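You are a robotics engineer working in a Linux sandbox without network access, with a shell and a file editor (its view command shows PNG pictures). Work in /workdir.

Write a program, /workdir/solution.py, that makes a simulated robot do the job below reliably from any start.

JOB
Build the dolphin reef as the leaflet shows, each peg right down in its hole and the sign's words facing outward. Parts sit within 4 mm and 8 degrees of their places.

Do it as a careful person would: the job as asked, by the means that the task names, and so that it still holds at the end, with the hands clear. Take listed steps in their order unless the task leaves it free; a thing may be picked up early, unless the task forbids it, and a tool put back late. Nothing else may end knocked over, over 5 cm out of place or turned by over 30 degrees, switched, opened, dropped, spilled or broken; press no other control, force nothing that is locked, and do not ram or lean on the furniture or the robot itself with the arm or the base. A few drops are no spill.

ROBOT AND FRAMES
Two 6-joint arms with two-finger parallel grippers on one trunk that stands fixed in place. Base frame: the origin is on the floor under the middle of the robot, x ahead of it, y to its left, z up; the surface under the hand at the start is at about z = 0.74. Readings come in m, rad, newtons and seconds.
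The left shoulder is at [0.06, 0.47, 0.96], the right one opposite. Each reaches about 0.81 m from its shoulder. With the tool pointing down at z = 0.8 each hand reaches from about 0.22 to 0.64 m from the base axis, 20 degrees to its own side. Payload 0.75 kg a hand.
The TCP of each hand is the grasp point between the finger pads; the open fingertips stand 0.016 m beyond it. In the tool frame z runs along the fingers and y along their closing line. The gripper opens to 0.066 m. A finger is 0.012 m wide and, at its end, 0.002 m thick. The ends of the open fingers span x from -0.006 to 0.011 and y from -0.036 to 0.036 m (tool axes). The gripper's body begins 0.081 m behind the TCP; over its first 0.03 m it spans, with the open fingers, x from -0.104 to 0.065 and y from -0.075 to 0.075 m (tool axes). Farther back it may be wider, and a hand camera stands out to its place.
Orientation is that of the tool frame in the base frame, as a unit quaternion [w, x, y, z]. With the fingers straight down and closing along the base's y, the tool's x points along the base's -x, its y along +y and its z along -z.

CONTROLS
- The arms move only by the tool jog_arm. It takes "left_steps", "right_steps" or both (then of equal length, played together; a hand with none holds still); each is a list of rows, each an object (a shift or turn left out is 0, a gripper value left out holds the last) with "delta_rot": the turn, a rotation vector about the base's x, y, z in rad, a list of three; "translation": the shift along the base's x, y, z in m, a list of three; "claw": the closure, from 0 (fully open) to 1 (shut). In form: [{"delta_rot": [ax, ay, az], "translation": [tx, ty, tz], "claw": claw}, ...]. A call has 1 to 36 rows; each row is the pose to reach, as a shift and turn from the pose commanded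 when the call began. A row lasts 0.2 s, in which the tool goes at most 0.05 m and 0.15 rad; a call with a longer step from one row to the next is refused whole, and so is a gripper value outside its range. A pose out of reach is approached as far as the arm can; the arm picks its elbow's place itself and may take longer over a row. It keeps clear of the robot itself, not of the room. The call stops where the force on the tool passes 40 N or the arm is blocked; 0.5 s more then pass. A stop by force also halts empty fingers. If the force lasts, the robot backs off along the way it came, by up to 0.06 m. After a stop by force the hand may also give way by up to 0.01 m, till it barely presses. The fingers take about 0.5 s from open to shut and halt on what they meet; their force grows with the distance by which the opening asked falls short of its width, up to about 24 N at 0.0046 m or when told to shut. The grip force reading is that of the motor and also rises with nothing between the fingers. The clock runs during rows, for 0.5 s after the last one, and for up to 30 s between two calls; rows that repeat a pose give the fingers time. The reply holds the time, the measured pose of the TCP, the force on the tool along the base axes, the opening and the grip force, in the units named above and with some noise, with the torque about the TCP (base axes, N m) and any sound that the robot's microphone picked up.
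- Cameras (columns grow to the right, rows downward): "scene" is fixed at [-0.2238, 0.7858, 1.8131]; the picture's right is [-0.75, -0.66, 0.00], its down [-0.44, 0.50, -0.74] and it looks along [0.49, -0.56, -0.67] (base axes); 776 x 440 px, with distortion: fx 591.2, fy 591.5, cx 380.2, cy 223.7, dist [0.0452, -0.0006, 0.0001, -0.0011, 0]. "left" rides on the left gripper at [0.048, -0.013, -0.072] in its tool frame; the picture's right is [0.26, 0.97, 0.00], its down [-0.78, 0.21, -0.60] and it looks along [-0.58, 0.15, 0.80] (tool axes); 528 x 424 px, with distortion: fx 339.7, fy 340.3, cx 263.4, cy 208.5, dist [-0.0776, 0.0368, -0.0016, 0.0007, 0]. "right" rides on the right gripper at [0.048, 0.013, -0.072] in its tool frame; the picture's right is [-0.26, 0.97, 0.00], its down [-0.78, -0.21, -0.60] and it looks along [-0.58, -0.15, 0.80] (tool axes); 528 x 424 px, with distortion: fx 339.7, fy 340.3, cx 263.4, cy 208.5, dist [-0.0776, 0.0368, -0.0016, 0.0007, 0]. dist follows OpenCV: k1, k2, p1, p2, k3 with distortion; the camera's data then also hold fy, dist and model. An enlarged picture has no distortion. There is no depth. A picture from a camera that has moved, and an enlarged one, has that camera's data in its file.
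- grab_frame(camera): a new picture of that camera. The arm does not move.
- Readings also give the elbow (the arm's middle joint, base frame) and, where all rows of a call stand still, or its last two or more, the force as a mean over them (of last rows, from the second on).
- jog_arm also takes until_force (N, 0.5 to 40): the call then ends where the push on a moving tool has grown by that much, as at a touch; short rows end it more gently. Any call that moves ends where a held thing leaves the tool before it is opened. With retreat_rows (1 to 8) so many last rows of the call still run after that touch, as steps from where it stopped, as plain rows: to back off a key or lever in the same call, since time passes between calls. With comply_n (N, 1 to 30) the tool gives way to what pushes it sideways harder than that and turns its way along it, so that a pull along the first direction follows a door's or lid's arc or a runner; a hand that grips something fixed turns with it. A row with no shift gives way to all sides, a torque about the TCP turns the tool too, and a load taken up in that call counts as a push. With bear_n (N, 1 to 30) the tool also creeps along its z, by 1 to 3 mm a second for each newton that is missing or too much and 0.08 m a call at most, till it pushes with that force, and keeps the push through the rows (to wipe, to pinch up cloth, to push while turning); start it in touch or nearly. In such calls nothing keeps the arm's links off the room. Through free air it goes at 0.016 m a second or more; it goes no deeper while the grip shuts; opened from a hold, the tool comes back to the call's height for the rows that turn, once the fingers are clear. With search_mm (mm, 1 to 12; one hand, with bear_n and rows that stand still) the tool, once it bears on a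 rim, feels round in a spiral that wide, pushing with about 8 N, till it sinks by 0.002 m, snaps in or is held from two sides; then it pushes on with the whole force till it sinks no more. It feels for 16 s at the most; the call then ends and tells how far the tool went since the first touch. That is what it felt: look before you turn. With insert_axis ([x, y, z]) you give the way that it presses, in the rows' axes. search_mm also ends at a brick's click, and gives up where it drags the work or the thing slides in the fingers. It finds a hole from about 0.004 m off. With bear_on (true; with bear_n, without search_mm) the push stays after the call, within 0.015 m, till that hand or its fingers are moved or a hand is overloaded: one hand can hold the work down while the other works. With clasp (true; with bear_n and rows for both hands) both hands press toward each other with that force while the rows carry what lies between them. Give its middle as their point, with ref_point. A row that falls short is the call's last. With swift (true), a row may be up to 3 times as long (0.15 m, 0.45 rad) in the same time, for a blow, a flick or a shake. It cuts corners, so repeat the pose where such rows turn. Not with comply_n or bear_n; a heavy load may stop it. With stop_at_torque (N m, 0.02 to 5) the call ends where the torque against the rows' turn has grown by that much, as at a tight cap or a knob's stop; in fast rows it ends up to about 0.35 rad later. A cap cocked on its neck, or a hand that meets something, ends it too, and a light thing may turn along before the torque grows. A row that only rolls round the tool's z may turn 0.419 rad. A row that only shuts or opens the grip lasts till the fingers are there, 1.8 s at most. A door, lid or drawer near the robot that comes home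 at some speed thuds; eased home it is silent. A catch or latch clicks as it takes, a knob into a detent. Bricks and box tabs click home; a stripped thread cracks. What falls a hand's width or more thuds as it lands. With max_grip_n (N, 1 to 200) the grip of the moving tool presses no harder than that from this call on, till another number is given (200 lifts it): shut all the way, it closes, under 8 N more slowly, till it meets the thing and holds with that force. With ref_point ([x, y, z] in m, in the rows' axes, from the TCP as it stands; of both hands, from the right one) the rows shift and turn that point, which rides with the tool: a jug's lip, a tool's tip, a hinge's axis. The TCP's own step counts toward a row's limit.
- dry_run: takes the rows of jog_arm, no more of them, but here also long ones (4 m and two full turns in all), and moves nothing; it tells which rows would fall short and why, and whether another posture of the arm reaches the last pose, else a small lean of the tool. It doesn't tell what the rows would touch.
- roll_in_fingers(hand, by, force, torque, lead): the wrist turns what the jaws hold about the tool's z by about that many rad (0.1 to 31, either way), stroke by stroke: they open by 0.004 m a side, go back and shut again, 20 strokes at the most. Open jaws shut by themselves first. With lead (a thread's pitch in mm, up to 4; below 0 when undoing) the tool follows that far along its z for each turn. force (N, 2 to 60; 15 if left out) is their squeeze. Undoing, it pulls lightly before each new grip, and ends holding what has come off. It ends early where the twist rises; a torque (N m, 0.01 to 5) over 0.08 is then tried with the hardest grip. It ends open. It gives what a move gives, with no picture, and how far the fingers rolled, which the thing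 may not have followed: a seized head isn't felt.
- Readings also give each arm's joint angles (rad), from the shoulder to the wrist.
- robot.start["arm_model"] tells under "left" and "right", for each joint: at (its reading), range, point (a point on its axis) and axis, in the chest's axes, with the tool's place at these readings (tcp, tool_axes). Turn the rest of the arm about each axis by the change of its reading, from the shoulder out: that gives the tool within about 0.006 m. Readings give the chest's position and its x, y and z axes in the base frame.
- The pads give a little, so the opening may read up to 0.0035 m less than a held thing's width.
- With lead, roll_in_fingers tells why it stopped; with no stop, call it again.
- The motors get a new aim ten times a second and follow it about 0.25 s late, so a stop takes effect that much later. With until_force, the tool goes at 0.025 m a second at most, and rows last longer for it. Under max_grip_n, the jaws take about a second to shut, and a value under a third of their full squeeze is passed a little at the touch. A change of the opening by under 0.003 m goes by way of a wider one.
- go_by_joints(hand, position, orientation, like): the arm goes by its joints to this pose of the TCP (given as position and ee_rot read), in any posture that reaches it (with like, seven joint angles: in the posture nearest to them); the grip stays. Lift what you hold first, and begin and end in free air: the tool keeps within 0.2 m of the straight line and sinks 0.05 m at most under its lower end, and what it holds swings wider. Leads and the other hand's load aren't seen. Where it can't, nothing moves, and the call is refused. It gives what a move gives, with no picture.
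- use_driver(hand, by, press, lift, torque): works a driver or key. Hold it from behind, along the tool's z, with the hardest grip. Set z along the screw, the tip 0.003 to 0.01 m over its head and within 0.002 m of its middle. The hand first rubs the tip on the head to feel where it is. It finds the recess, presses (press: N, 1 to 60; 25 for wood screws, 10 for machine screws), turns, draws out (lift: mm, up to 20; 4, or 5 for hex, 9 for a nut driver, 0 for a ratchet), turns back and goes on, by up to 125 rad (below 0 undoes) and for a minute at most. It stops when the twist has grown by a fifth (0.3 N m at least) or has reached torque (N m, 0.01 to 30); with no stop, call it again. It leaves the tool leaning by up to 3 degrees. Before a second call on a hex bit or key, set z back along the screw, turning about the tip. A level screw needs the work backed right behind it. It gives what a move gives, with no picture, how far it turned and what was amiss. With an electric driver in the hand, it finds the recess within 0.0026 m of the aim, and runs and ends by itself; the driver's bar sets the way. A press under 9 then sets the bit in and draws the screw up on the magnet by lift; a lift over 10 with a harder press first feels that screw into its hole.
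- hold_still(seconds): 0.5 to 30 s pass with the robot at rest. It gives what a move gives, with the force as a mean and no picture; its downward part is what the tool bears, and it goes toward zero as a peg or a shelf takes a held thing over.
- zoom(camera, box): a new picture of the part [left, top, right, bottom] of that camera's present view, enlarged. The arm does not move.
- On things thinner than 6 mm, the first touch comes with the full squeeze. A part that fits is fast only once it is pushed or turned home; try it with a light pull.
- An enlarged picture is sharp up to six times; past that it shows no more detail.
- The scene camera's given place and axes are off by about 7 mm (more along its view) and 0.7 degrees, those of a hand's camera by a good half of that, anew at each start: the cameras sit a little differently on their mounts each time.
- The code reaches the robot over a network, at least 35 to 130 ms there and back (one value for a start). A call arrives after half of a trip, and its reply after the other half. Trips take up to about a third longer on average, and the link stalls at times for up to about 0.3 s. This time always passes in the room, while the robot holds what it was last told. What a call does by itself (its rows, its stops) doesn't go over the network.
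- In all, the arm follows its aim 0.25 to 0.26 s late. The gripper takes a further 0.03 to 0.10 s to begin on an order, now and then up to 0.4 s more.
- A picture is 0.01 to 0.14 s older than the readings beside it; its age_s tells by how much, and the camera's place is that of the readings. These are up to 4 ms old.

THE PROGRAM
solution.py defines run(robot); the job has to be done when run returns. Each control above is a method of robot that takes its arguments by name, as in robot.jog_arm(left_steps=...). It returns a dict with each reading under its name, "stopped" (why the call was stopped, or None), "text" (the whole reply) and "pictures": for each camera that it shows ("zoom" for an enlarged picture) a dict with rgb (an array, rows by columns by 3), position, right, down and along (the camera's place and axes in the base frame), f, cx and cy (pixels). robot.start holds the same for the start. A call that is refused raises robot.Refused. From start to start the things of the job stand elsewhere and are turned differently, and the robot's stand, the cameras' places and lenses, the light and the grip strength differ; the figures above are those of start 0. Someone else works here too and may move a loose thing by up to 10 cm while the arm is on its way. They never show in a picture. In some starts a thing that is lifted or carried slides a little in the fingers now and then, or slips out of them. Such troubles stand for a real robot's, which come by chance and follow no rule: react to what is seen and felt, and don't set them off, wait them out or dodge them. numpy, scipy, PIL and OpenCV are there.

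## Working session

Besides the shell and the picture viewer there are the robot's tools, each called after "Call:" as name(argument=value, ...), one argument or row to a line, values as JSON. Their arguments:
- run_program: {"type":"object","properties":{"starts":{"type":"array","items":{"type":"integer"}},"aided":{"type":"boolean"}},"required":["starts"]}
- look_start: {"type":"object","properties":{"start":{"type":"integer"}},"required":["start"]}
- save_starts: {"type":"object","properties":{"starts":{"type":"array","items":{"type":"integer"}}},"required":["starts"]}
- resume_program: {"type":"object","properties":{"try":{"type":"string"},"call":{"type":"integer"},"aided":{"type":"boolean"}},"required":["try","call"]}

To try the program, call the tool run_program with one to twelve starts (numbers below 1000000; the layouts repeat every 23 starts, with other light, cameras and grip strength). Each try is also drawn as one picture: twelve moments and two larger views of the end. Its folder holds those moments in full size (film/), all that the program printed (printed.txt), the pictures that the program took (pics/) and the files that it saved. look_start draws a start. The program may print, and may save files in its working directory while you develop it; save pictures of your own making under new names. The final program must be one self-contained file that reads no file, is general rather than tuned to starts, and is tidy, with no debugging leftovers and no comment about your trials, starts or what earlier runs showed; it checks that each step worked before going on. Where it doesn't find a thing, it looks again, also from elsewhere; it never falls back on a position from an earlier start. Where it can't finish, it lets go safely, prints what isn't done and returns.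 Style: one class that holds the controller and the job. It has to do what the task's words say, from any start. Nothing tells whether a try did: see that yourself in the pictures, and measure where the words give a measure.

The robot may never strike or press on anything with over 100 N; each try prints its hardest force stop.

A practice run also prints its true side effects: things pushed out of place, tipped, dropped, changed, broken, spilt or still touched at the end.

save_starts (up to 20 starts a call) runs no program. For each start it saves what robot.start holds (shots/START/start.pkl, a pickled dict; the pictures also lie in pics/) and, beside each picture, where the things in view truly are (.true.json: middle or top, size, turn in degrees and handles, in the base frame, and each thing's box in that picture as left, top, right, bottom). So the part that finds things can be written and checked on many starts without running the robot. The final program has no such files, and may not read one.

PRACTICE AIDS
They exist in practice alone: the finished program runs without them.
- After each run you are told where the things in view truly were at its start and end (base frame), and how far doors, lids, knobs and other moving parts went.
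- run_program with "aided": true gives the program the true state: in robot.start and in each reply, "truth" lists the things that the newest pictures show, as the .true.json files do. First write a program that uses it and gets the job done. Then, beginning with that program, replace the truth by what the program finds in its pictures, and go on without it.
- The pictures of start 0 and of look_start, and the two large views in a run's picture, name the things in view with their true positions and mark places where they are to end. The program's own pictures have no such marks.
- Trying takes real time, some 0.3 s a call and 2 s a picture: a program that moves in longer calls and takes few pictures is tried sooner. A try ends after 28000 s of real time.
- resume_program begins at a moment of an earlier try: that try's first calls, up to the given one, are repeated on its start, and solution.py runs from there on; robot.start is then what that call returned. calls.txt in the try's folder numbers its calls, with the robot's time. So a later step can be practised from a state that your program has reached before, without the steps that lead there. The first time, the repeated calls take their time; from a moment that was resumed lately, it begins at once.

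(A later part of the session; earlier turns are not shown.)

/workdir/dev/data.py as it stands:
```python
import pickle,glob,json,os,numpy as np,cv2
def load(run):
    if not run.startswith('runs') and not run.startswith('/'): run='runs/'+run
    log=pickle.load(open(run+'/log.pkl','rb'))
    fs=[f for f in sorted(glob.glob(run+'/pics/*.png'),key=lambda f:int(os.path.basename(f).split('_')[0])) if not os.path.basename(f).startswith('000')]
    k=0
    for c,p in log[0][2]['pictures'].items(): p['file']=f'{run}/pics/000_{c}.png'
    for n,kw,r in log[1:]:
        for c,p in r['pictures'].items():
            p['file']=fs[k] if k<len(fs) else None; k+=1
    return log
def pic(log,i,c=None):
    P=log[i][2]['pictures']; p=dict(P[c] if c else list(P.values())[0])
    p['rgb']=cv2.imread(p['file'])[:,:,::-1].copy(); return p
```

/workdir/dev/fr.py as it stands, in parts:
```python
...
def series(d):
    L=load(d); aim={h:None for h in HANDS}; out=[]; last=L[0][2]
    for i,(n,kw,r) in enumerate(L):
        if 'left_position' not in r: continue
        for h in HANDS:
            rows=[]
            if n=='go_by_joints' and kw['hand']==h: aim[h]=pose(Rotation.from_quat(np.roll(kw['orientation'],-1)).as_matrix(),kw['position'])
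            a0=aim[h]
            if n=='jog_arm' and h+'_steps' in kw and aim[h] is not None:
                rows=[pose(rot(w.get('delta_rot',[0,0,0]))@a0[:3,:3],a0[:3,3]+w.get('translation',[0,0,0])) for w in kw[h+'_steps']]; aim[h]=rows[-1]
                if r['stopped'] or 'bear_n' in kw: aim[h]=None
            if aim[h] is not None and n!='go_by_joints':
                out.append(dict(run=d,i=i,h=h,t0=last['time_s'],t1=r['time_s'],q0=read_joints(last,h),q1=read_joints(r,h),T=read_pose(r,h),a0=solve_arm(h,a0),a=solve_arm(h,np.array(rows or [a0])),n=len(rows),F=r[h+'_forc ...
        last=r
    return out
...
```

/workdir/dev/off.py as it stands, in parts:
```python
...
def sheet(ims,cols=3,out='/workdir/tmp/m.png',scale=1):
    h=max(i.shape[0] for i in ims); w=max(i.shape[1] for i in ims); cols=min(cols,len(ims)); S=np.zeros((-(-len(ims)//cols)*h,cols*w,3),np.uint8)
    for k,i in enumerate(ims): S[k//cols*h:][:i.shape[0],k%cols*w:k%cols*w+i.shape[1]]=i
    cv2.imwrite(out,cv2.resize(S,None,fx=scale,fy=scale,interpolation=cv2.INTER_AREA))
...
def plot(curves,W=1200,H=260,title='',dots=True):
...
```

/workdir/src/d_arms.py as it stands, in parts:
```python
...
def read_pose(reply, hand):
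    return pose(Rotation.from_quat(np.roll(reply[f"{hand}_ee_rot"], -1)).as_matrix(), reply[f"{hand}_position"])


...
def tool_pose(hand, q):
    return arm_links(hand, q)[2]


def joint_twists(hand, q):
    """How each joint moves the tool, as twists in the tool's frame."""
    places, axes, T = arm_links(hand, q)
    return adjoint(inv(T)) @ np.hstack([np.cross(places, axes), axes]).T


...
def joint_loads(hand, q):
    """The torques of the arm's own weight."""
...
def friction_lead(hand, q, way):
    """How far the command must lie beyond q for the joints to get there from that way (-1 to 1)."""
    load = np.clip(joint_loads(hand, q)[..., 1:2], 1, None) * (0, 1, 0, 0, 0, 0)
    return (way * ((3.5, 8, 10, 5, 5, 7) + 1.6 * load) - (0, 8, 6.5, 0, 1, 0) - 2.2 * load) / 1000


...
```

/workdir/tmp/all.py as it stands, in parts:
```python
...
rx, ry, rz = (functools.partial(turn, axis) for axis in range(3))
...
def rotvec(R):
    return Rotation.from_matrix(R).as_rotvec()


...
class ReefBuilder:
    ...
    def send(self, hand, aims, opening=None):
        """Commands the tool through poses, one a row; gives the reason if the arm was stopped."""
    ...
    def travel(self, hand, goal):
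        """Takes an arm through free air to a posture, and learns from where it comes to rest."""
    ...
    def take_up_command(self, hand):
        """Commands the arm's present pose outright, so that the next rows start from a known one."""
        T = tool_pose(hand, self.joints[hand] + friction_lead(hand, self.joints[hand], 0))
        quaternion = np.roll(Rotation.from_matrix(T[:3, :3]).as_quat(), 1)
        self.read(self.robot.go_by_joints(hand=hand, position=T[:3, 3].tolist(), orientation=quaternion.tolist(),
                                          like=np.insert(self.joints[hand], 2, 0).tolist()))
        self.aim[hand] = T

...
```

View /workdir/tmp/m.png

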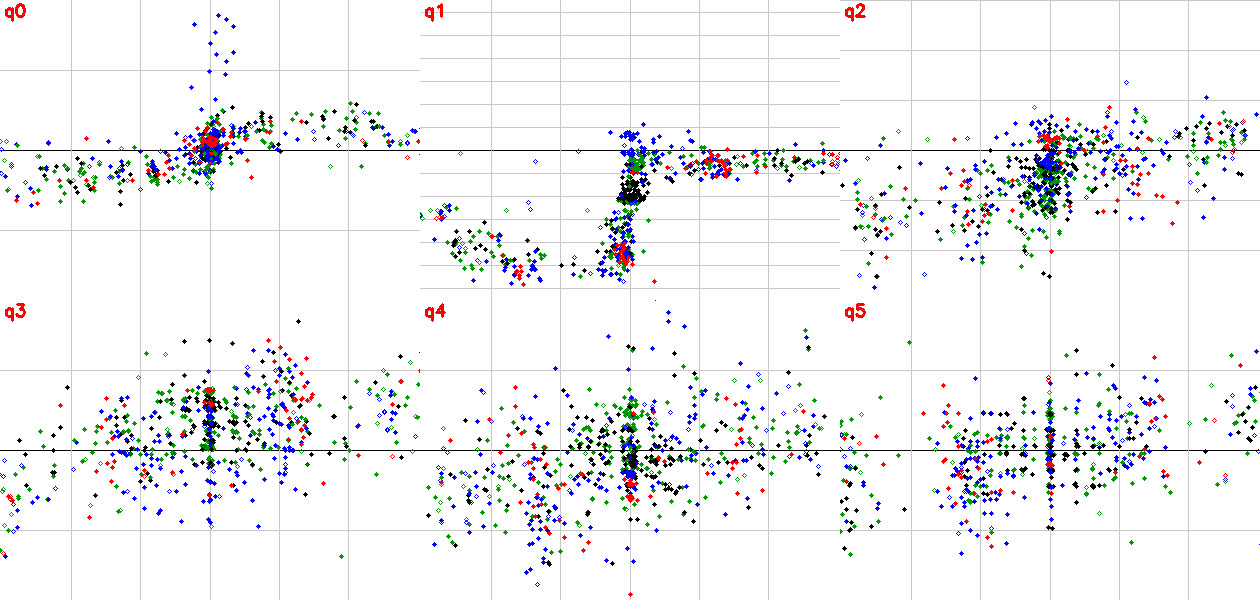

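```bash
cd /workdir && cat > tmp/t.py <<'EOF'
from off import *
L=load('runs/010_start9'); r0=None
for i,(n,kw,r) in enumerate(L):
    if 'time_s' in r and 95<r['time_s']<140:
        r0=r0 or r; h='left'
        print(i,n,len(kw.get('right_steps',[])),r['time_s'],(np.array(r[h+'_position'])-r0[h+'_position'])*1000,rotvec(read_pose(r,h)[:3,:3]@read_pose(r0,h)[:3,:3].T)*1000,np.delete(np.array(r[h+'_joint angles'])-r0[h+'_joint angles'],2)*1000,r[h+'_force'],r[h+'_wrist_torque'])
r0=None
for i,(n,kw,r) in enumerate(L):
    if 'time_s' in r and 79<r['time_s']<110:
        r0=r0 or r; h='right'
        print(i,n,len(kw.get('right_steps',[])),r['time_s'],(np.array(r[h+'_position'])-r0[h+'_position'])*1000,rotvec(read_pose(r,h)[:3,:3]@read_pose(r0,h)[:3,:3].T)*1000,np.delete(np.array(r[h+'_joint angles'])-r0[h+'_joint angles'],2)*1000,r[h+'_force'],r[h+'_wrist_torque'])
EOF
./py tmp/t.py
```

```text
54 jog_arm 1 95.4 [0. 0. 0.] [0. 0. 0.] [0. 0. 0. 0. 0. 0.] [-2.7, 4.8, 2.2] [0.05, 0.06, 0.08]
55 jog_arm 1 96.1 [ 0.   0.  -0.1] [0. 0. 0.] [0. 1. 0. 0. 0. 0.] [-1.7, 3.7, 2.6] [0.07, 0.03, 0.05]
56 jog_arm 1 96.9 [ 0.   0.  -0.2] [0. 0. 0.] [0. 1. 0. 0. 0. 0.] [-1.8, 4.8, 2.4] [0.09, 0.02, 0.08]
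57 jog_arm 1 97.7 [ 0.  -0.1 -0.2] [0. 0. 0.] [0. 1. 0. 0. 0. 0.] [-1.8, 3.7, 3.0] [0.05, 0.05, 0.04]
58 jog_arm 1 98.5 [-0.5  0.1 -0.1] [ 0.5 -1.6 -2. ] [0. 1. 0. 0. 0. 0.] [-2.0, 4.0, 2.5] [0.08, 0.05, 0.08]
59 jog_arm 5 100.1 [-0.6  0.1 -0.3] [ 0.5 -1.6 -2. ] [0. 1. 0. 0. 0. 0.] [-1.9, 3.9, 2.2] [0.06, 0.04, 0.06]
60 jog_arm 5 101.7 [-0.6  0.1 -0.4] [ 0.5 -1.6 -2. ] [0. 1. 0. 0. 0. 0.] [-1.8, 3.2, 2.3] [0.05, -0.02, 0.06]
61 jog_arm 5 103.3 [-0.6  0.1 -0.6] [ 0.5 -1.6 -2. ] [ 0.  1. -1.  0.  0.  0.] [-1.2, 3.4, 2.4] [0.03, 0.0, 0.09]
62 jog_arm 5 104.8 [-0.5 -0.2 -0.9] [ 0.8  0.2 -1.8] [ 0.  3. -1.  0.  0.  0.] [-0.7, 3.5, 2.4] [0.03, 0.0, 0.04]
63 jog_arm 5 106.4 [-0.5 -0.2 -1.1] [ 0.8  0.2 -1.8] [ 0.  3. -1.  0.  0.  0.] [-1.4, 2.3, 2.1] [0.04, 0.02, 0.02]
64 jog_arm 5 108.0 [-0.6 -0.2 -1.2] [ 0.8  0.2 -1.8] [ 0.  3. -1.  0. -1.  0.] [-1.8, 2.8, 2.0] [0.05, 0.03, 0.01]
65 jog_arm 5 109.6 [-0.6 -0.2 -1.4] [ 0.8  0.2 -1.8] [ 0.  3. -1.  0. -1.  0.] [-0.6, 2.2, 1.5] [0.04, 0.03, 0.01]
66 jog_arm 5 111.2 [-0.5  0.  -1.4] [ 0.8  0.2 -1.8] [ 0.  3. -1.  0. -1.  0.] [-1.8, 2.7, 2.6] [0.01, 0.02, -0.02]
67 jog_arm 5 112.8 [-0.5  0.  -1.5] [ 1.6  0.3 -3.6] [ 0.  3. -1.  0. -1.  0.] [-0.5, 3.6, 1.5] [0.03, 0.04, -0.01]
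68 jog_arm 5 114.4 [-0.5  0.  -1.7] [ 2.6 -0.2 -1. ] [ 0.  5. -1.  0. -1.  0.] [-0.5, 2.0, 3.2] [0.06, -0.03, 0.04]
69 jog_arm 7 116.4 [-0.5  0.  -1.8] [ 2.6 -0.2 -1. ] [ 0.  5. -1.  0. -1.  0.] [-1.2, 2.1, 1.3] [0.07, 0.0, 0.0]
70 jog_arm 5 118.0 [-0.6  0.  -1.9] [ 2.6 -0.2 -1. ] [ 0.  5. -1.  0. -1.  0.] [-1.0, 2.5, 2.0] [0.0, 0.03, 0.01]
71 jog_arm 8 120.2 [-0.8 -0.3 -2.2] [ 2.6 -0.2 -1. ] [ 0.  5. -1.  0. -1.  0.] [-0.7, 2.0, 2.3] [0.0, 0.03, 0.03]
72 jog_arm 6 121.9 [-0.8 -0.2 -2.3] [ 2.6 -0.2 -1. ] [ 0.  5. -1.  0. -1.  0.] [-0.1, 2.4, 0.5] [0.04, 0.01, 0.02]
73 jog_arm 5 123.5 [-0.8 -0.2 -2.4] [ 2.6 -0.2 -1. ] [ 0.  5. -1.  0. -1.  0.] [-0.7, 2.5, 1.6] [0.04, 0.0, 0.0]
74 jog_arm 8 125.7 [-0.8 -0.2 -2.6] [ 3.6  2.6 -2.3] [ 0.  5. -1.  0. -1.  0.] [-0.8, 2.0, 0.8] [0.01, 0.03, -0.02]
75 jog_arm 6 127.5 [-0.8 -0.2 -2.7] [ 3.6  2.6 -2.3] [ 0.  7. -1.  0. -1.  0.] [-0.8, 1.7, 1.4] [-0.01, 0.01, -0.03]
76 jog_arm 5 129.1 [-0.9  0.1 -2.8] [ 3.6  2.6 -2.3] [ 0.  7. -1.  0. -1.  0.] [-0.8, 1.4, 1.5] [0.06, 0.0, 0.03]
77 jog_arm 2 130.1 [-0.9  0.1 -2.9] [ 3.6  2.6 -2.3] [ 0.  7. -1.  0. -1.  0.] [0.2, 0.6, 1.1] [0.04, 0.02, 0.01]
78 jog_arm 7 132.1 [-0.9  0.1 -3. ] [ 4.7  1.3 -0. ] [ 0.  7. -1.  0. -1.  0.] [-1.0, 1.6, 1.3] [0.02, -0.01, 0.0]
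79 jog_arm 5 133.7 [-0.9  0.1 -3. ] [ 4.7  1.3 -0. ] [ 0.  7. -1.  0. -1.  0.] [0.2, 1.3, 1.6] [0.03, 0.02, 0.0]
80 jog_arm 6 135.5 [-1.   0.1 -3.1] [ 4.7  1.3 -0. ] [ 0.  7. -1.  0. -1.  0.] [-0.8, 1.4, 1.3] [0.02, 0.03, 0.01]
81 jog_arm 7 137.5 [-1.   0.1 -3.2] [ 3.4  0.  -2.8] [ 0.  7. -1.  0. -1.  0.] [-1.2, 1.7, 1.2] [0.01, 0.0, 0.03]
82 jog_arm 6 139.3 [-1.   0.1 -3.3] [ 3.4  0.  -2.8] [ 0.  7. -1.  0. -1.  0.] [-0.9, 1.8, 1.0] [0.03, 0.01, 0.01]
38 jog_arm 3 79.9 [0. 0. 0.] [0. 0. 0.] [0. 0. 0. 0. 0. 0.] [-1.7, -1.0, -8.0] [0.18, -0.2, -0.23]
39 hold_still 0 81.0 [0.2 0.5 1. ] [ 1.3 -1.3 -0.5] [0. 0. 0. 0. 0. 0.] [-0.2, -0.8, -6.8] [0.16, -0.14, -0.24]
40 hold_still 0 82.0 [0.3 0.7 1.8] [ 1.4 -2.3  2.2] [ 0. -2. -2.  0.  0.  0.] [0.4, 0.4, -7.9] [0.14, -0.13, -0.19]
41 hold_still 0 83.1 [0.2 0.8 2.4] [ 1.8 -4.5 -0.1] [ 0. -2. -2.  0.  0.  0.] [2.6, 1.7, -7.3] [0.17, -0.18, -0.15]
42 hold_still 0 84.2 [0.3 1.2 3.3] [ 3.2 -4.1  3.1] [ 0. -3. -4.  0.  0.  0.] [2.4, 1.2, -6.5] [0.17, -0.14, -0.18]
43 hold_still 0 85.2 [0.7 1.3 3.4] [ 4.5 -5.4  2.6] [ 0. -3. -4.  0.  1.  0.] [2.6, 1.8, -6.5] [0.13, -0.13, -0.14]
44 hold_still 0 86.3 [0.6 1.4 4.2] [ 3.1 -6.7  2.1] [ 0. -3. -4.  0.  1.  0.] [3.8, 2.9, -5.9] [0.14, -0.12, -0.13]
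45 hold_still 0 87.4 [0.6 1.6 4.7] [ 5.8 -6.7  2.1] [ 0. -5. -5.  0.  1.  0.] [4.1, 3.9, -6.5] [0.16, -0.14, -0.13]
46 hold_still 0 88.5 [0.6 1.8 5.1] [ 4.5 -8.1  1.7] [ 2. -5. -5.  0.  1.  2.] [4.4, 3.6, -6.6] [0.15, -0.09, -0.11]
47 hold_still 0 89.6 [0.6 1.9 5.6] [ 4.5 -8.1  1.7] [ 2. -5. -5.  0.  1.  2.] [4.7, 3.7, -6.1] [0.18, -0.12, -0.12]
48 hold_still 0 90.6 [0.7 2.1 6.3] [ 4.5 -8.1  1.7] [ 2. -7. -5.  0.  1.  2.] [4.8, 3.6, -5.9] [0.11, -0.07, -0.17]
49 jog_arm 1 91.4 [0.7 2.2 6.6] [ 7.6 -8.5  3. ] [ 2. -7. -5.  0.  1.  2.] [5.0, 3.5, -6.2] [0.12, -0.09, -0.12]
50 jog_arm 1 92.2 [0.9 2.3 6.6] [ 7.6 -8.5  3. ] [ 2. -7. -5.  0.  1.  2.] [5.7, 4.0, -6.0] [0.13, -0.1, -0.1]
51 jog_arm 1 93.0 [0.9 2.4 6.9] [ 7.6 -8.5  3. ] [ 2. -7. -5.  0.  1.  2.] [5.6, 3.9, -5.3] [0.1, -0.14, -0.09]
52 jog_arm 1 93.8 [1.  2.4 7.5] [  7.6 -11.2   2. ] [ 2. -9. -7.  0.  1.  2.] [6.2, 3.6, -5.2] [0.1, -0.07, -0.07]
53 jog_arm 1 94.6 [1.  2.4 7.8] [  7.2 -11.7   3.4] [ 2. -9. -7.  0.  1.  2.] [5.5, 4.0, -5.0] [0.1, -0.08, -0.07]
54 jog_arm 1 95.4 [0.9 2.7 8. ] [  7.2 -11.7   3.4] [ 2. -9. -7.  0.  1.  2.] [5.8, 4.8, -5.1] [0.11, -0.07, -0.06]
55 jog_arm 1 96.1 [0.9 2.8 8.2] [  9.  -10.8   5.2] [ 2. -9. -7. -2.  1.  2.] [5.9, 4.8, -4.1] [0.1, -0.09, -0.07]
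56 jog_arm 1 96.9 [0.9 2.8 8.5] [  8.9 -12.6   1.6] [ 2. -9. -7. -2.  1.  2.] [5.8, 4.1, -4.3] [0.07, -0.04, -0.09]
57 jog_arm 1 97.7 [1.  2.7 8.8] [  8.9 -12.6   1.6] [  2. -10.  -7.  -2.   1.   2.] [6.1, 4.4, -5.2] [0.11, -0.06, -0.07]
58 jog_arm 1 98.5 [1.  2.8 9. ] [  9.  -13.5   4.2] [  2. -10.  -7.  -2.   3.   2.] [6.1, 4.5, -4.0] [0.08, -0.02, -0.04]
59 jog_arm 5 100.1 [1.1 2.8 9.4] [  9.  -13.5   4.2] [  2. -10.  -7.  -2.   3.   2.] [6.0, 4.6, -4.3] [0.11, -0.04, -0.07]
60 jog_arm 5 101.7 [1.1 2.8 9.8] [  9.  -13.5   4.2] [  2. -12.  -7.  -2.   3.   2.] [6.5, 4.3, -3.8] [0.1, -0.04, -0.1]
61 jog_arm 5 103.3 [ 1.2  3.  10.4] [ 12.1 -13.9   5.5] [  2. -12.  -7.  -2.   3.   2.] [5.4, 4.6, -5.1] [0.08, -0.04, -0.06]
62 jog_arm 5 104.8 [ 1.2  3.1 10.8] [ 10.3 -14.8   3.8] [  2. -12.  -7.  -2.   3.   2.] [5.8, 4.5, -4.1] [0.09, -0.03, 0.01]
63 jog_arm 5 106.4 [ 1.2  3.  11.2] [ 10.3 -14.8   3.8] [  2. -14.  -7.  -2.   3.   2.] [5.5, 3.8, -3.7] [0.08, -0.03, -0.02]
64 jog_arm 5 108.0 [ 1.3  3.  11.5] [ 10.3 -14.8   3.8] [  2. -14.  -7.  -2.   3.   2.] [5.6, 3.8, -3.4] [0.06, -0.04, -0.03]
65 jog_arm 5 109.6 [ 1.3  3.3 12. ] [ 10.8 -15.3   5.1] [  2. -14.  -7.  -2.   3.   2.] [5.3, 4.5, -3.5] [0.05, -0.02, -0.08]
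```

```bash
cd /workdir && sed -i "s/F=r\[h+'_force'\]/F=np.r_[r[h+'_force'],r[h+'_wrist_torque']]/" dev/fr.py && ./py dev/fr.py && cat > tmp/t.py <<'EOF'
from off import *
np.set_printoptions(precision=2)
S=[s for s in pickle.load(open('tmp/fr.pkl','rb')) if np.isfinite(s['a']).all()]
for s in S:
    R=s['T'][:3,:3]; s['tau']=-joint_twists(s['h'],s['q1']).T@np.r_[s['F'][:3]@R,s['F'][3:]@R]; s['e']=(s['a'][-1]-s['q1'])*1000; s['L']=joint_loads(s['h'],s['q1']); s['d']=(s['q1']-s['q0'])*1000
runs=sorted({s['run'] for s in S}); ims=[]
for j in range(6):
    c=[]
    for r in runs:
        s=[x for x in S if x['run']==r]
        A=np.array([[x['tau'][j],x['L'][j],1] for x in s]); y=np.array([x['e'][j] for x in s]); p=np.linalg.lstsq(A,y,rcond=None)[0]; print(j,r[-11:],p,(y-A@p).std().round(2))
        c.append((A[:,0],y-A[:,1]*p[1],1))
    ims.append(plot(c,420,300,'q%d e vs tau'%j))
for j in range(6):
    ims.append(plot([(np.arcsinh([x['d'][j]/2 for x in S if x['run']==r and x['n']]),[x['tau'][j] for x in S if x['run']==r and x['n']],1) for r in runs],420,250,'q%d tau vs asinh(d/2)'%j))
sheet(ims)
EOF
./py tmp/t.py
```

```text
1184
0 008_start12 [0.57 0.   0.21] 2.01
0 /008_start3 [0.03 0.   0.05] 2.09
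0 009_start10 [ 0.32  0.   -0.13] 1.7
0 009_start12 [ 0.75  0.   -0.92] 2.25
0 010_start10 [2.09 0.   0.83] 2.5
0 /010_start9 [0.94 0.   1.27] 2.06
1 008_start12 [  0.33   4.3  -55.83] 12.93
1 /008_start3 [  0.21   3.72 -53.23] 11.45
1 009_start10 [  4.29  -0.73 -14.45] 13.12
1 009_start12 [  7.06  -1.03 -13.49] 11.27
1 010_start10 [ 5.81 -2.12 -4.16] 9.67
1 /010_start9 [  8.16  -0.77 -13.71] 9.06
2 008_start12 [  1.27   4.23 -21.74] 4.27
2 /008_start3 [ 0.84 -3.98  8.92] 4.99
2 009_start10 [  1.52   1.52 -11.44] 4.89
2 009_start12 [ 1.56 -1.38  0.55] 3.64
2 010_start10 [  1.22   2.79 -14.47] 3.99
2 /010_start9 [  1.33   3.17 -14.36] 4.22
3 008_start12 [  1.77 -16.82  -0.42] 2.73
3 /008_start3 [ -0.69 -17.24   0.23] 3.04
3 009_start10 [  2.4  -14.14   0.18] 3.84
3 009_start12 [  2.77 -17.14   0.14] 3.55
3 010_start10 [ 6.09 -6.17  0.54] 3.07
3 /010_start9 [  0.86 -22.94  -1.1 ] 2.69
4 008_start12 [ -0.24 -15.96   1.56] 4.22
4 /008_start3 [ 0.32 -7.74  0.07] 4.13
4 009_start10 [  0.59 -17.81   0.02] 4.78
4 009_start12 [ 1.04 -7.66 -1.2 ] 3.38
4 010_start10 [ 1.3  -9.09 -0.14] 4.67
4 /010_start9 [  0.9  -17.71  -0.82] 2.9
5 008_start12 [23.38 -0.    0.54] 3.69
5 /008_start3 [43.29  0.   -0.8 ] 3.86
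5 009_start10 [29.29  0.    0.48] 5.51
5 009_start12 [-4.14  0.    2.12] 4.98
5 010_start10 [19.24  0.   -0.26] 3.48
5 /010_start9 [-7.37 -0.    2.56] 4.4
```

View /workdir/tmp/m.png

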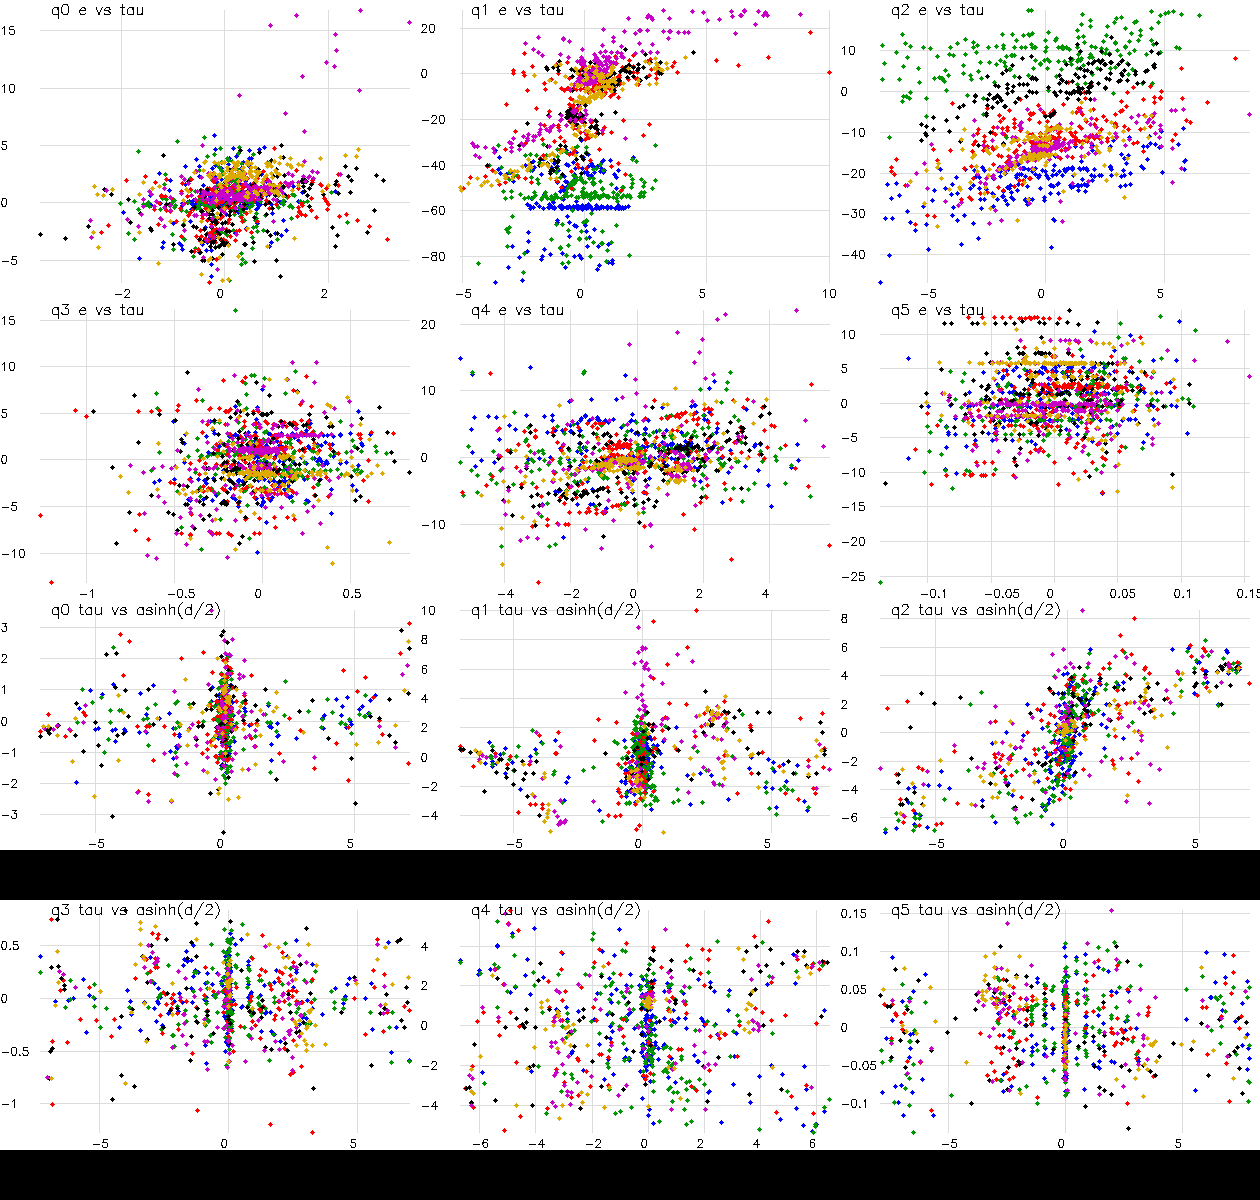

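```bash
cd /workdir && cat > tmp/t.py <<'EOF'
from off import *
np.set_printoptions(precision=2)
S=[s for s in pickle.load(open('tmp/fr.pkl','rb')) if np.isfinite(s['a']).all() and s['n']>2]
for s in S:
    s['e']=(s['a'][-1]-s['q1'])*1000; s['L']=joint_loads(s['h'],s['q1']); s['d']=(s['q1']-s['q0'])*1000; A=np.vstack([s['a0'],s['a']]); s['mono']=np.all(np.diff(A,axis=0)*np.sign(s['d'])>=-1e-4,0); s['last']=np.abs(A[-3]-A[-4])*1000
for j in range(6):
  for lo,hi in ((2,8),(8,40),(40,1e4)):
    s=[x for x in S if lo<abs(x['d'][j])<hi and x['mono'][j]]
    A=np.array([[1,x['L'][j],np.sign(x['d'][j]),np.sign(x['d'][j])*abs(x['L'][j])] for x in s]); y=np.array([x['e'][j] for x in s]); p=np.linalg.lstsq(A,y,rcond=1e-4)[0]
    r=y-A@p; key=np.array([x['run']+x['h']+str(np.sign(x['d'][j])) for x in s]); r2=np.concatenate([(r[key==k]-r[key==k].mean())*np.sqrt((key==k).sum()/max((key==k).sum()-1,1)) for k in set(key) if (key==k).sum()>1])
    print(j,lo,len(s),p,r.std().round(2),r2.std().round(2),'L',A[:,1].mean().round(1),A[:,1].std().round(1))
EOF
./py tmp/t.py
cat > dev/e7.py <<'EOF'
def main(b):
    h='right'; b.take_up_command(h)
    for q0 in (np.array([0.67,0.8,0.94,0.667,0.915,-1.22]),):
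        b.travel(h,q0); a=q0+friction_lead(h,q0,0); b.send(h,[tool_pose(h,a)]*3)
        step=np.array([1,3,2,2,2,2])/1000
        for d,n in ((1,14),(-1,28),(1,28),(0,6),(-1,14),(0,6)):
            for i in range(n):
                a=a+d*step; b.send(h,[tool_pose(h,a)])
EOF
./mk e7
```

```text
0 2 45 [-0.14  0.    1.83  0.  ] 1.3 1.29 L 0.0 0.0
0 8 36 [0.15 0.   2.81 0.  ] 1.56 1.46 L 0.0 0.0
0 40 114 [-0.19  0.    2.97  0.  ] 1.77 1.67 L 0.0 0.0
1 2 33 [-13.07  -1.66  -0.21   2.64] 4.62 4.92 L 8.6 1.6
1 8 91 [-2.67 -2.89  8.16  1.59] 3.32 3.24 L 8.9 1.1
1 40 146 [-3.59 -2.89 10.58  1.38] 2.48 2.33 L 6.9 1.9
2 2 47 [-5.29  0.54  9.91 -1.49] 4.4 4.68 L 3.4 0.4
2 8 89 [ 4.5  -3.12  8.91 -1.21] 5.5 5.2 L 3.5 0.3
2 40 129 [-11.68   1.38   6.94   0.15] 5.29 5.31 L 3.5 0.2
3 2 68 [  1.6  -13.07   1.07   1.31] 3.18 3.22 L -0.1 0.2
3 8 130 [  0.38 -10.7    2.13  -1.42] 3.97 4.08 L -0.2 0.2
3 40 115 [  0.48 -22.19   2.51  -8.75] 3.55 3.62 L 0.0 0.2
4 2 52 [-1.62 -6.49  1.62  0.59] 4.37 3.88 L 0.1 0.1
4 8 102 [ -1.22 -10.88   3.8   -8.37] 4.97 5.08 L 0.1 0.1
4 40 156 [ 0.03 -8.1   3.9  -5.31] 4.17 4.07 L 0.1 0.2
5 2 57 [-0.81  0.    2.73  0.  ] 4.21 3.79 L -0.0 0.0
5 8 119 [0.06 0.   2.36 0.  ] 4.2 3.97 L -0.0 0.0
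5 40 160 [-0.04 -0.    3.44  0.  ] 4.95 4.88 L 0.0 0.0
1252 solution.py
```

Call:
run_program(
  starts=[9,10],
)

```text
start 9: the program ran to its end; ended at 89 s after 100 calls; force stops 0; side effects: none; picture: runs/011_start9/film.png
truly, at the start (base frame, m): orange coral middle [0.433, 0.285, 0.779], turned -91.0 degrees; pink coral middle [0.431, 0.184, 0.774], turned -91.0 degrees; green seaweed middle [0.302, 0.276, 0.781], turned 87.0 degrees; tall wave middle [0.708, 0.31, 0.809], turned 175.0 degrees; medium wave middle [0.476, 0.411, 0.792], turned -127.0 degrees; short wave middle [0.681, 0.242, 0.775], turned -92.0 degrees; pegged turtle middle [0.343, -0.122, 0.759], turned 157.0 degrees; title sign middle [0.461, -0.375, 0.766], turned -80.0 degrees; large leaping dolphin middle [0.642, -0.393, 0.804], turned -80.0 degrees; medium leaping dolphin middle [0.55, -0.358, 0.802], turned -80.0 degrees; small leaping dolphin middle [0.571, -0.486, 0.798], turned -80.0 degrees; reef base middle [0.548, -0.058, 0.761], turned -90.0 degrees; drying board middle [0.517, 0.233, 0.75], turned -91.0 degrees
truly, at the end (base frame, m): orange coral middle [0.433, 0.285, 0.779], turned -91.0 degrees; pink coral middle [0.431, 0.184, 0.774], turned -91.0 degrees; green seaweed middle [0.302, 0.276, 0.781], turned 87.0 degrees; tall wave middle [0.708, 0.31, 0.809], turned 175.0 degrees; medium wave middle [0.476, 0.411, 0.792], turned -127.0 degrees; short wave middle [0.681, 0.242, 0.775], turned -92.0 degrees; pegged turtle middle [0.343, -0.122, 0.759], turned 157.0 degrees; title sign middle [0.461, -0.375, 0.766], turned -80.0 degrees; large leaping dolphin middle [0.642, -0.393, 0.804], turned -80.0 degrees; medium leaping dolphin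 middle [0.55, -0.358, 0.802], turned -80.0 degrees; reef base middle [0.548, -0.058, 0.761], turned -90.0 degrees; drying board middle [0.517, 0.233, 0.75], turned -91.0 degrees; leaflet middle [0.791, -0.043, 0.873], turned -89.0 degrees
real 84 s, cpu 5 s

start 10: the program ran to its end; ended at 88 s after 100 calls; force stops 0; side effects: none; picture: runs/011_start10/film.png
truly, at the start (base frame, m): orange coral middle [0.454, 0.3, 0.779], turned -90.0 degrees; pink coral middle [0.454, 0.2, 0.774], turned -90.0 degrees; green seaweed middle [0.507, 0.421, 0.781], turned 131.0 degrees; tall wave middle [0.673, 0.348, 0.809], turned 91.0 degrees; medium wave middle [0.4, 0.142, 0.792], turned 102.0 degrees; short wave middle [0.364, 0.331, 0.775], turned -77.0 degrees; pegged turtle middle [0.338, -0.031, 0.759], turned 117.0 degrees; title sign middle [0.418, -0.346, 0.766], turned -98.0 degrees; large leaping dolphin middle [0.585, -0.417, 0.804], turned -98.0 degrees; medium leaping dolphin middle [0.508, -0.356, 0.802], turned -98.0 degrees; reef base middle [0.548, -0.058, 0.761], turned -90.0 degrees; drying board middle [0.494, -0.415, 0.764], turned -98.0 degrees
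truly, at the end (base frame, m): orange coral middle [0.454, 0.3, 0.779], turned -90.0 degrees; pink coral middle [0.454, 0.2, 0.774], turned -90.0 degrees; green seaweed middle [0.507, 0.421, 0.781], turned 131.0 degrees; tall wave middle [0.673, 0.348, 0.809], turned 91.0 degrees; medium wave middle [0.4, 0.142, 0.792], turned 102.0 degrees; short wave middle [0.364, 0.331, 0.775], turned -77.0 degrees; pegged turtle middle [0.338, -0.031, 0.759], turned 117.0 degrees; large leaping dolphin middle [0.585, -0.417, 0.804], turned -98.0 degrees; medium leaping dolphin middle [0.508, -0.356, 0.802], turned -98.0 degrees; reef base middle [0.548, -0.058, 0.761], turned -90.0 degrees; drying board middle [0.539, 0.25, 0.75], turned -90.0 degrees; leaflet middle [0.795, 0.012, 0.873], turned -83.0 degrees
real 84 s, cpu 5 s
```

```bash
cd /workdir && cat > tmp/t.py <<'EOF'
from fr import *
ims=[]
SS=[[s for s in series('runs/011_start%d'%k) if s['h']=='right' and s['n']==1] for k in (9,10)]
for j in range(6):
    S=SS[0]; a=np.array([s['a'][-1][j] for s in S])*1000
    ims.append(plot([(range(len(S)),a-a[0])]+[(range(len(S)),np.array([s['q1'][j] for s in S])*1000-a[0]) for S in SS],620,300,'q%d'%j))
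sheet(ims,2)
EOF
./py tmp/t.py
```

```text
(no output)
```

View /workdir/tmp/m.png

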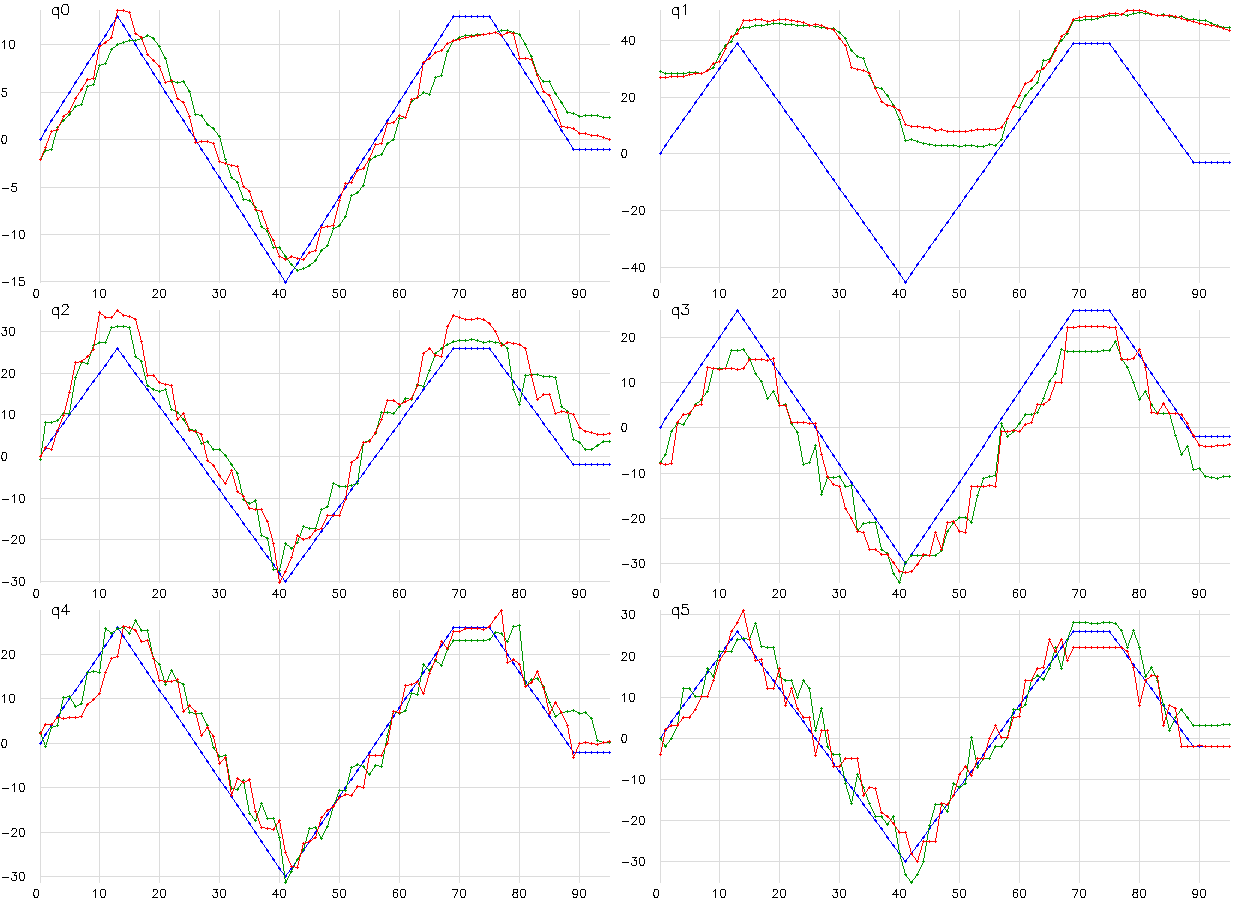

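```bash
cd /workdir && cat > tmp/t.py <<'EOF'
from fr import *
from scipy.ndimage import gaussian_filter1d as g
np.set_printoptions(precision=2)
ims=[]
for k in (9,10):
    S=[s for s in series('runs/011_start%d'%k) if s['h']=='right' and s['n']==1]
    R=rz(0.67); A=[tool_pose('right',s['a'][-1]) for s in S]
    E=np.array([np.r_[(s['T']-a)[:3,3]@R,rotvec(s['T'][:3,:3]@a[:3,:3].T)@R] for s,a in zip(S,A)])*1000
    print((E-g(E,2,axis=0)).std(0)/0.86)
    ims.append(plot([(range(len(S)),E[:,j]) for j in range(2)],1200,300,'radial, tangential'))
    ims.append(plot([(range(len(S)),E[:,j]-g(E[:,j],2)) for j in (2,)],1200,150,'z hp'))
sheet(ims,1)
EOF
./py tmp/t.py
```

```text
[0.38 0.42 1.   1.48 2.76 1.83]
[0.4  0.4  1.1  2.03 2.84 1.89]
```

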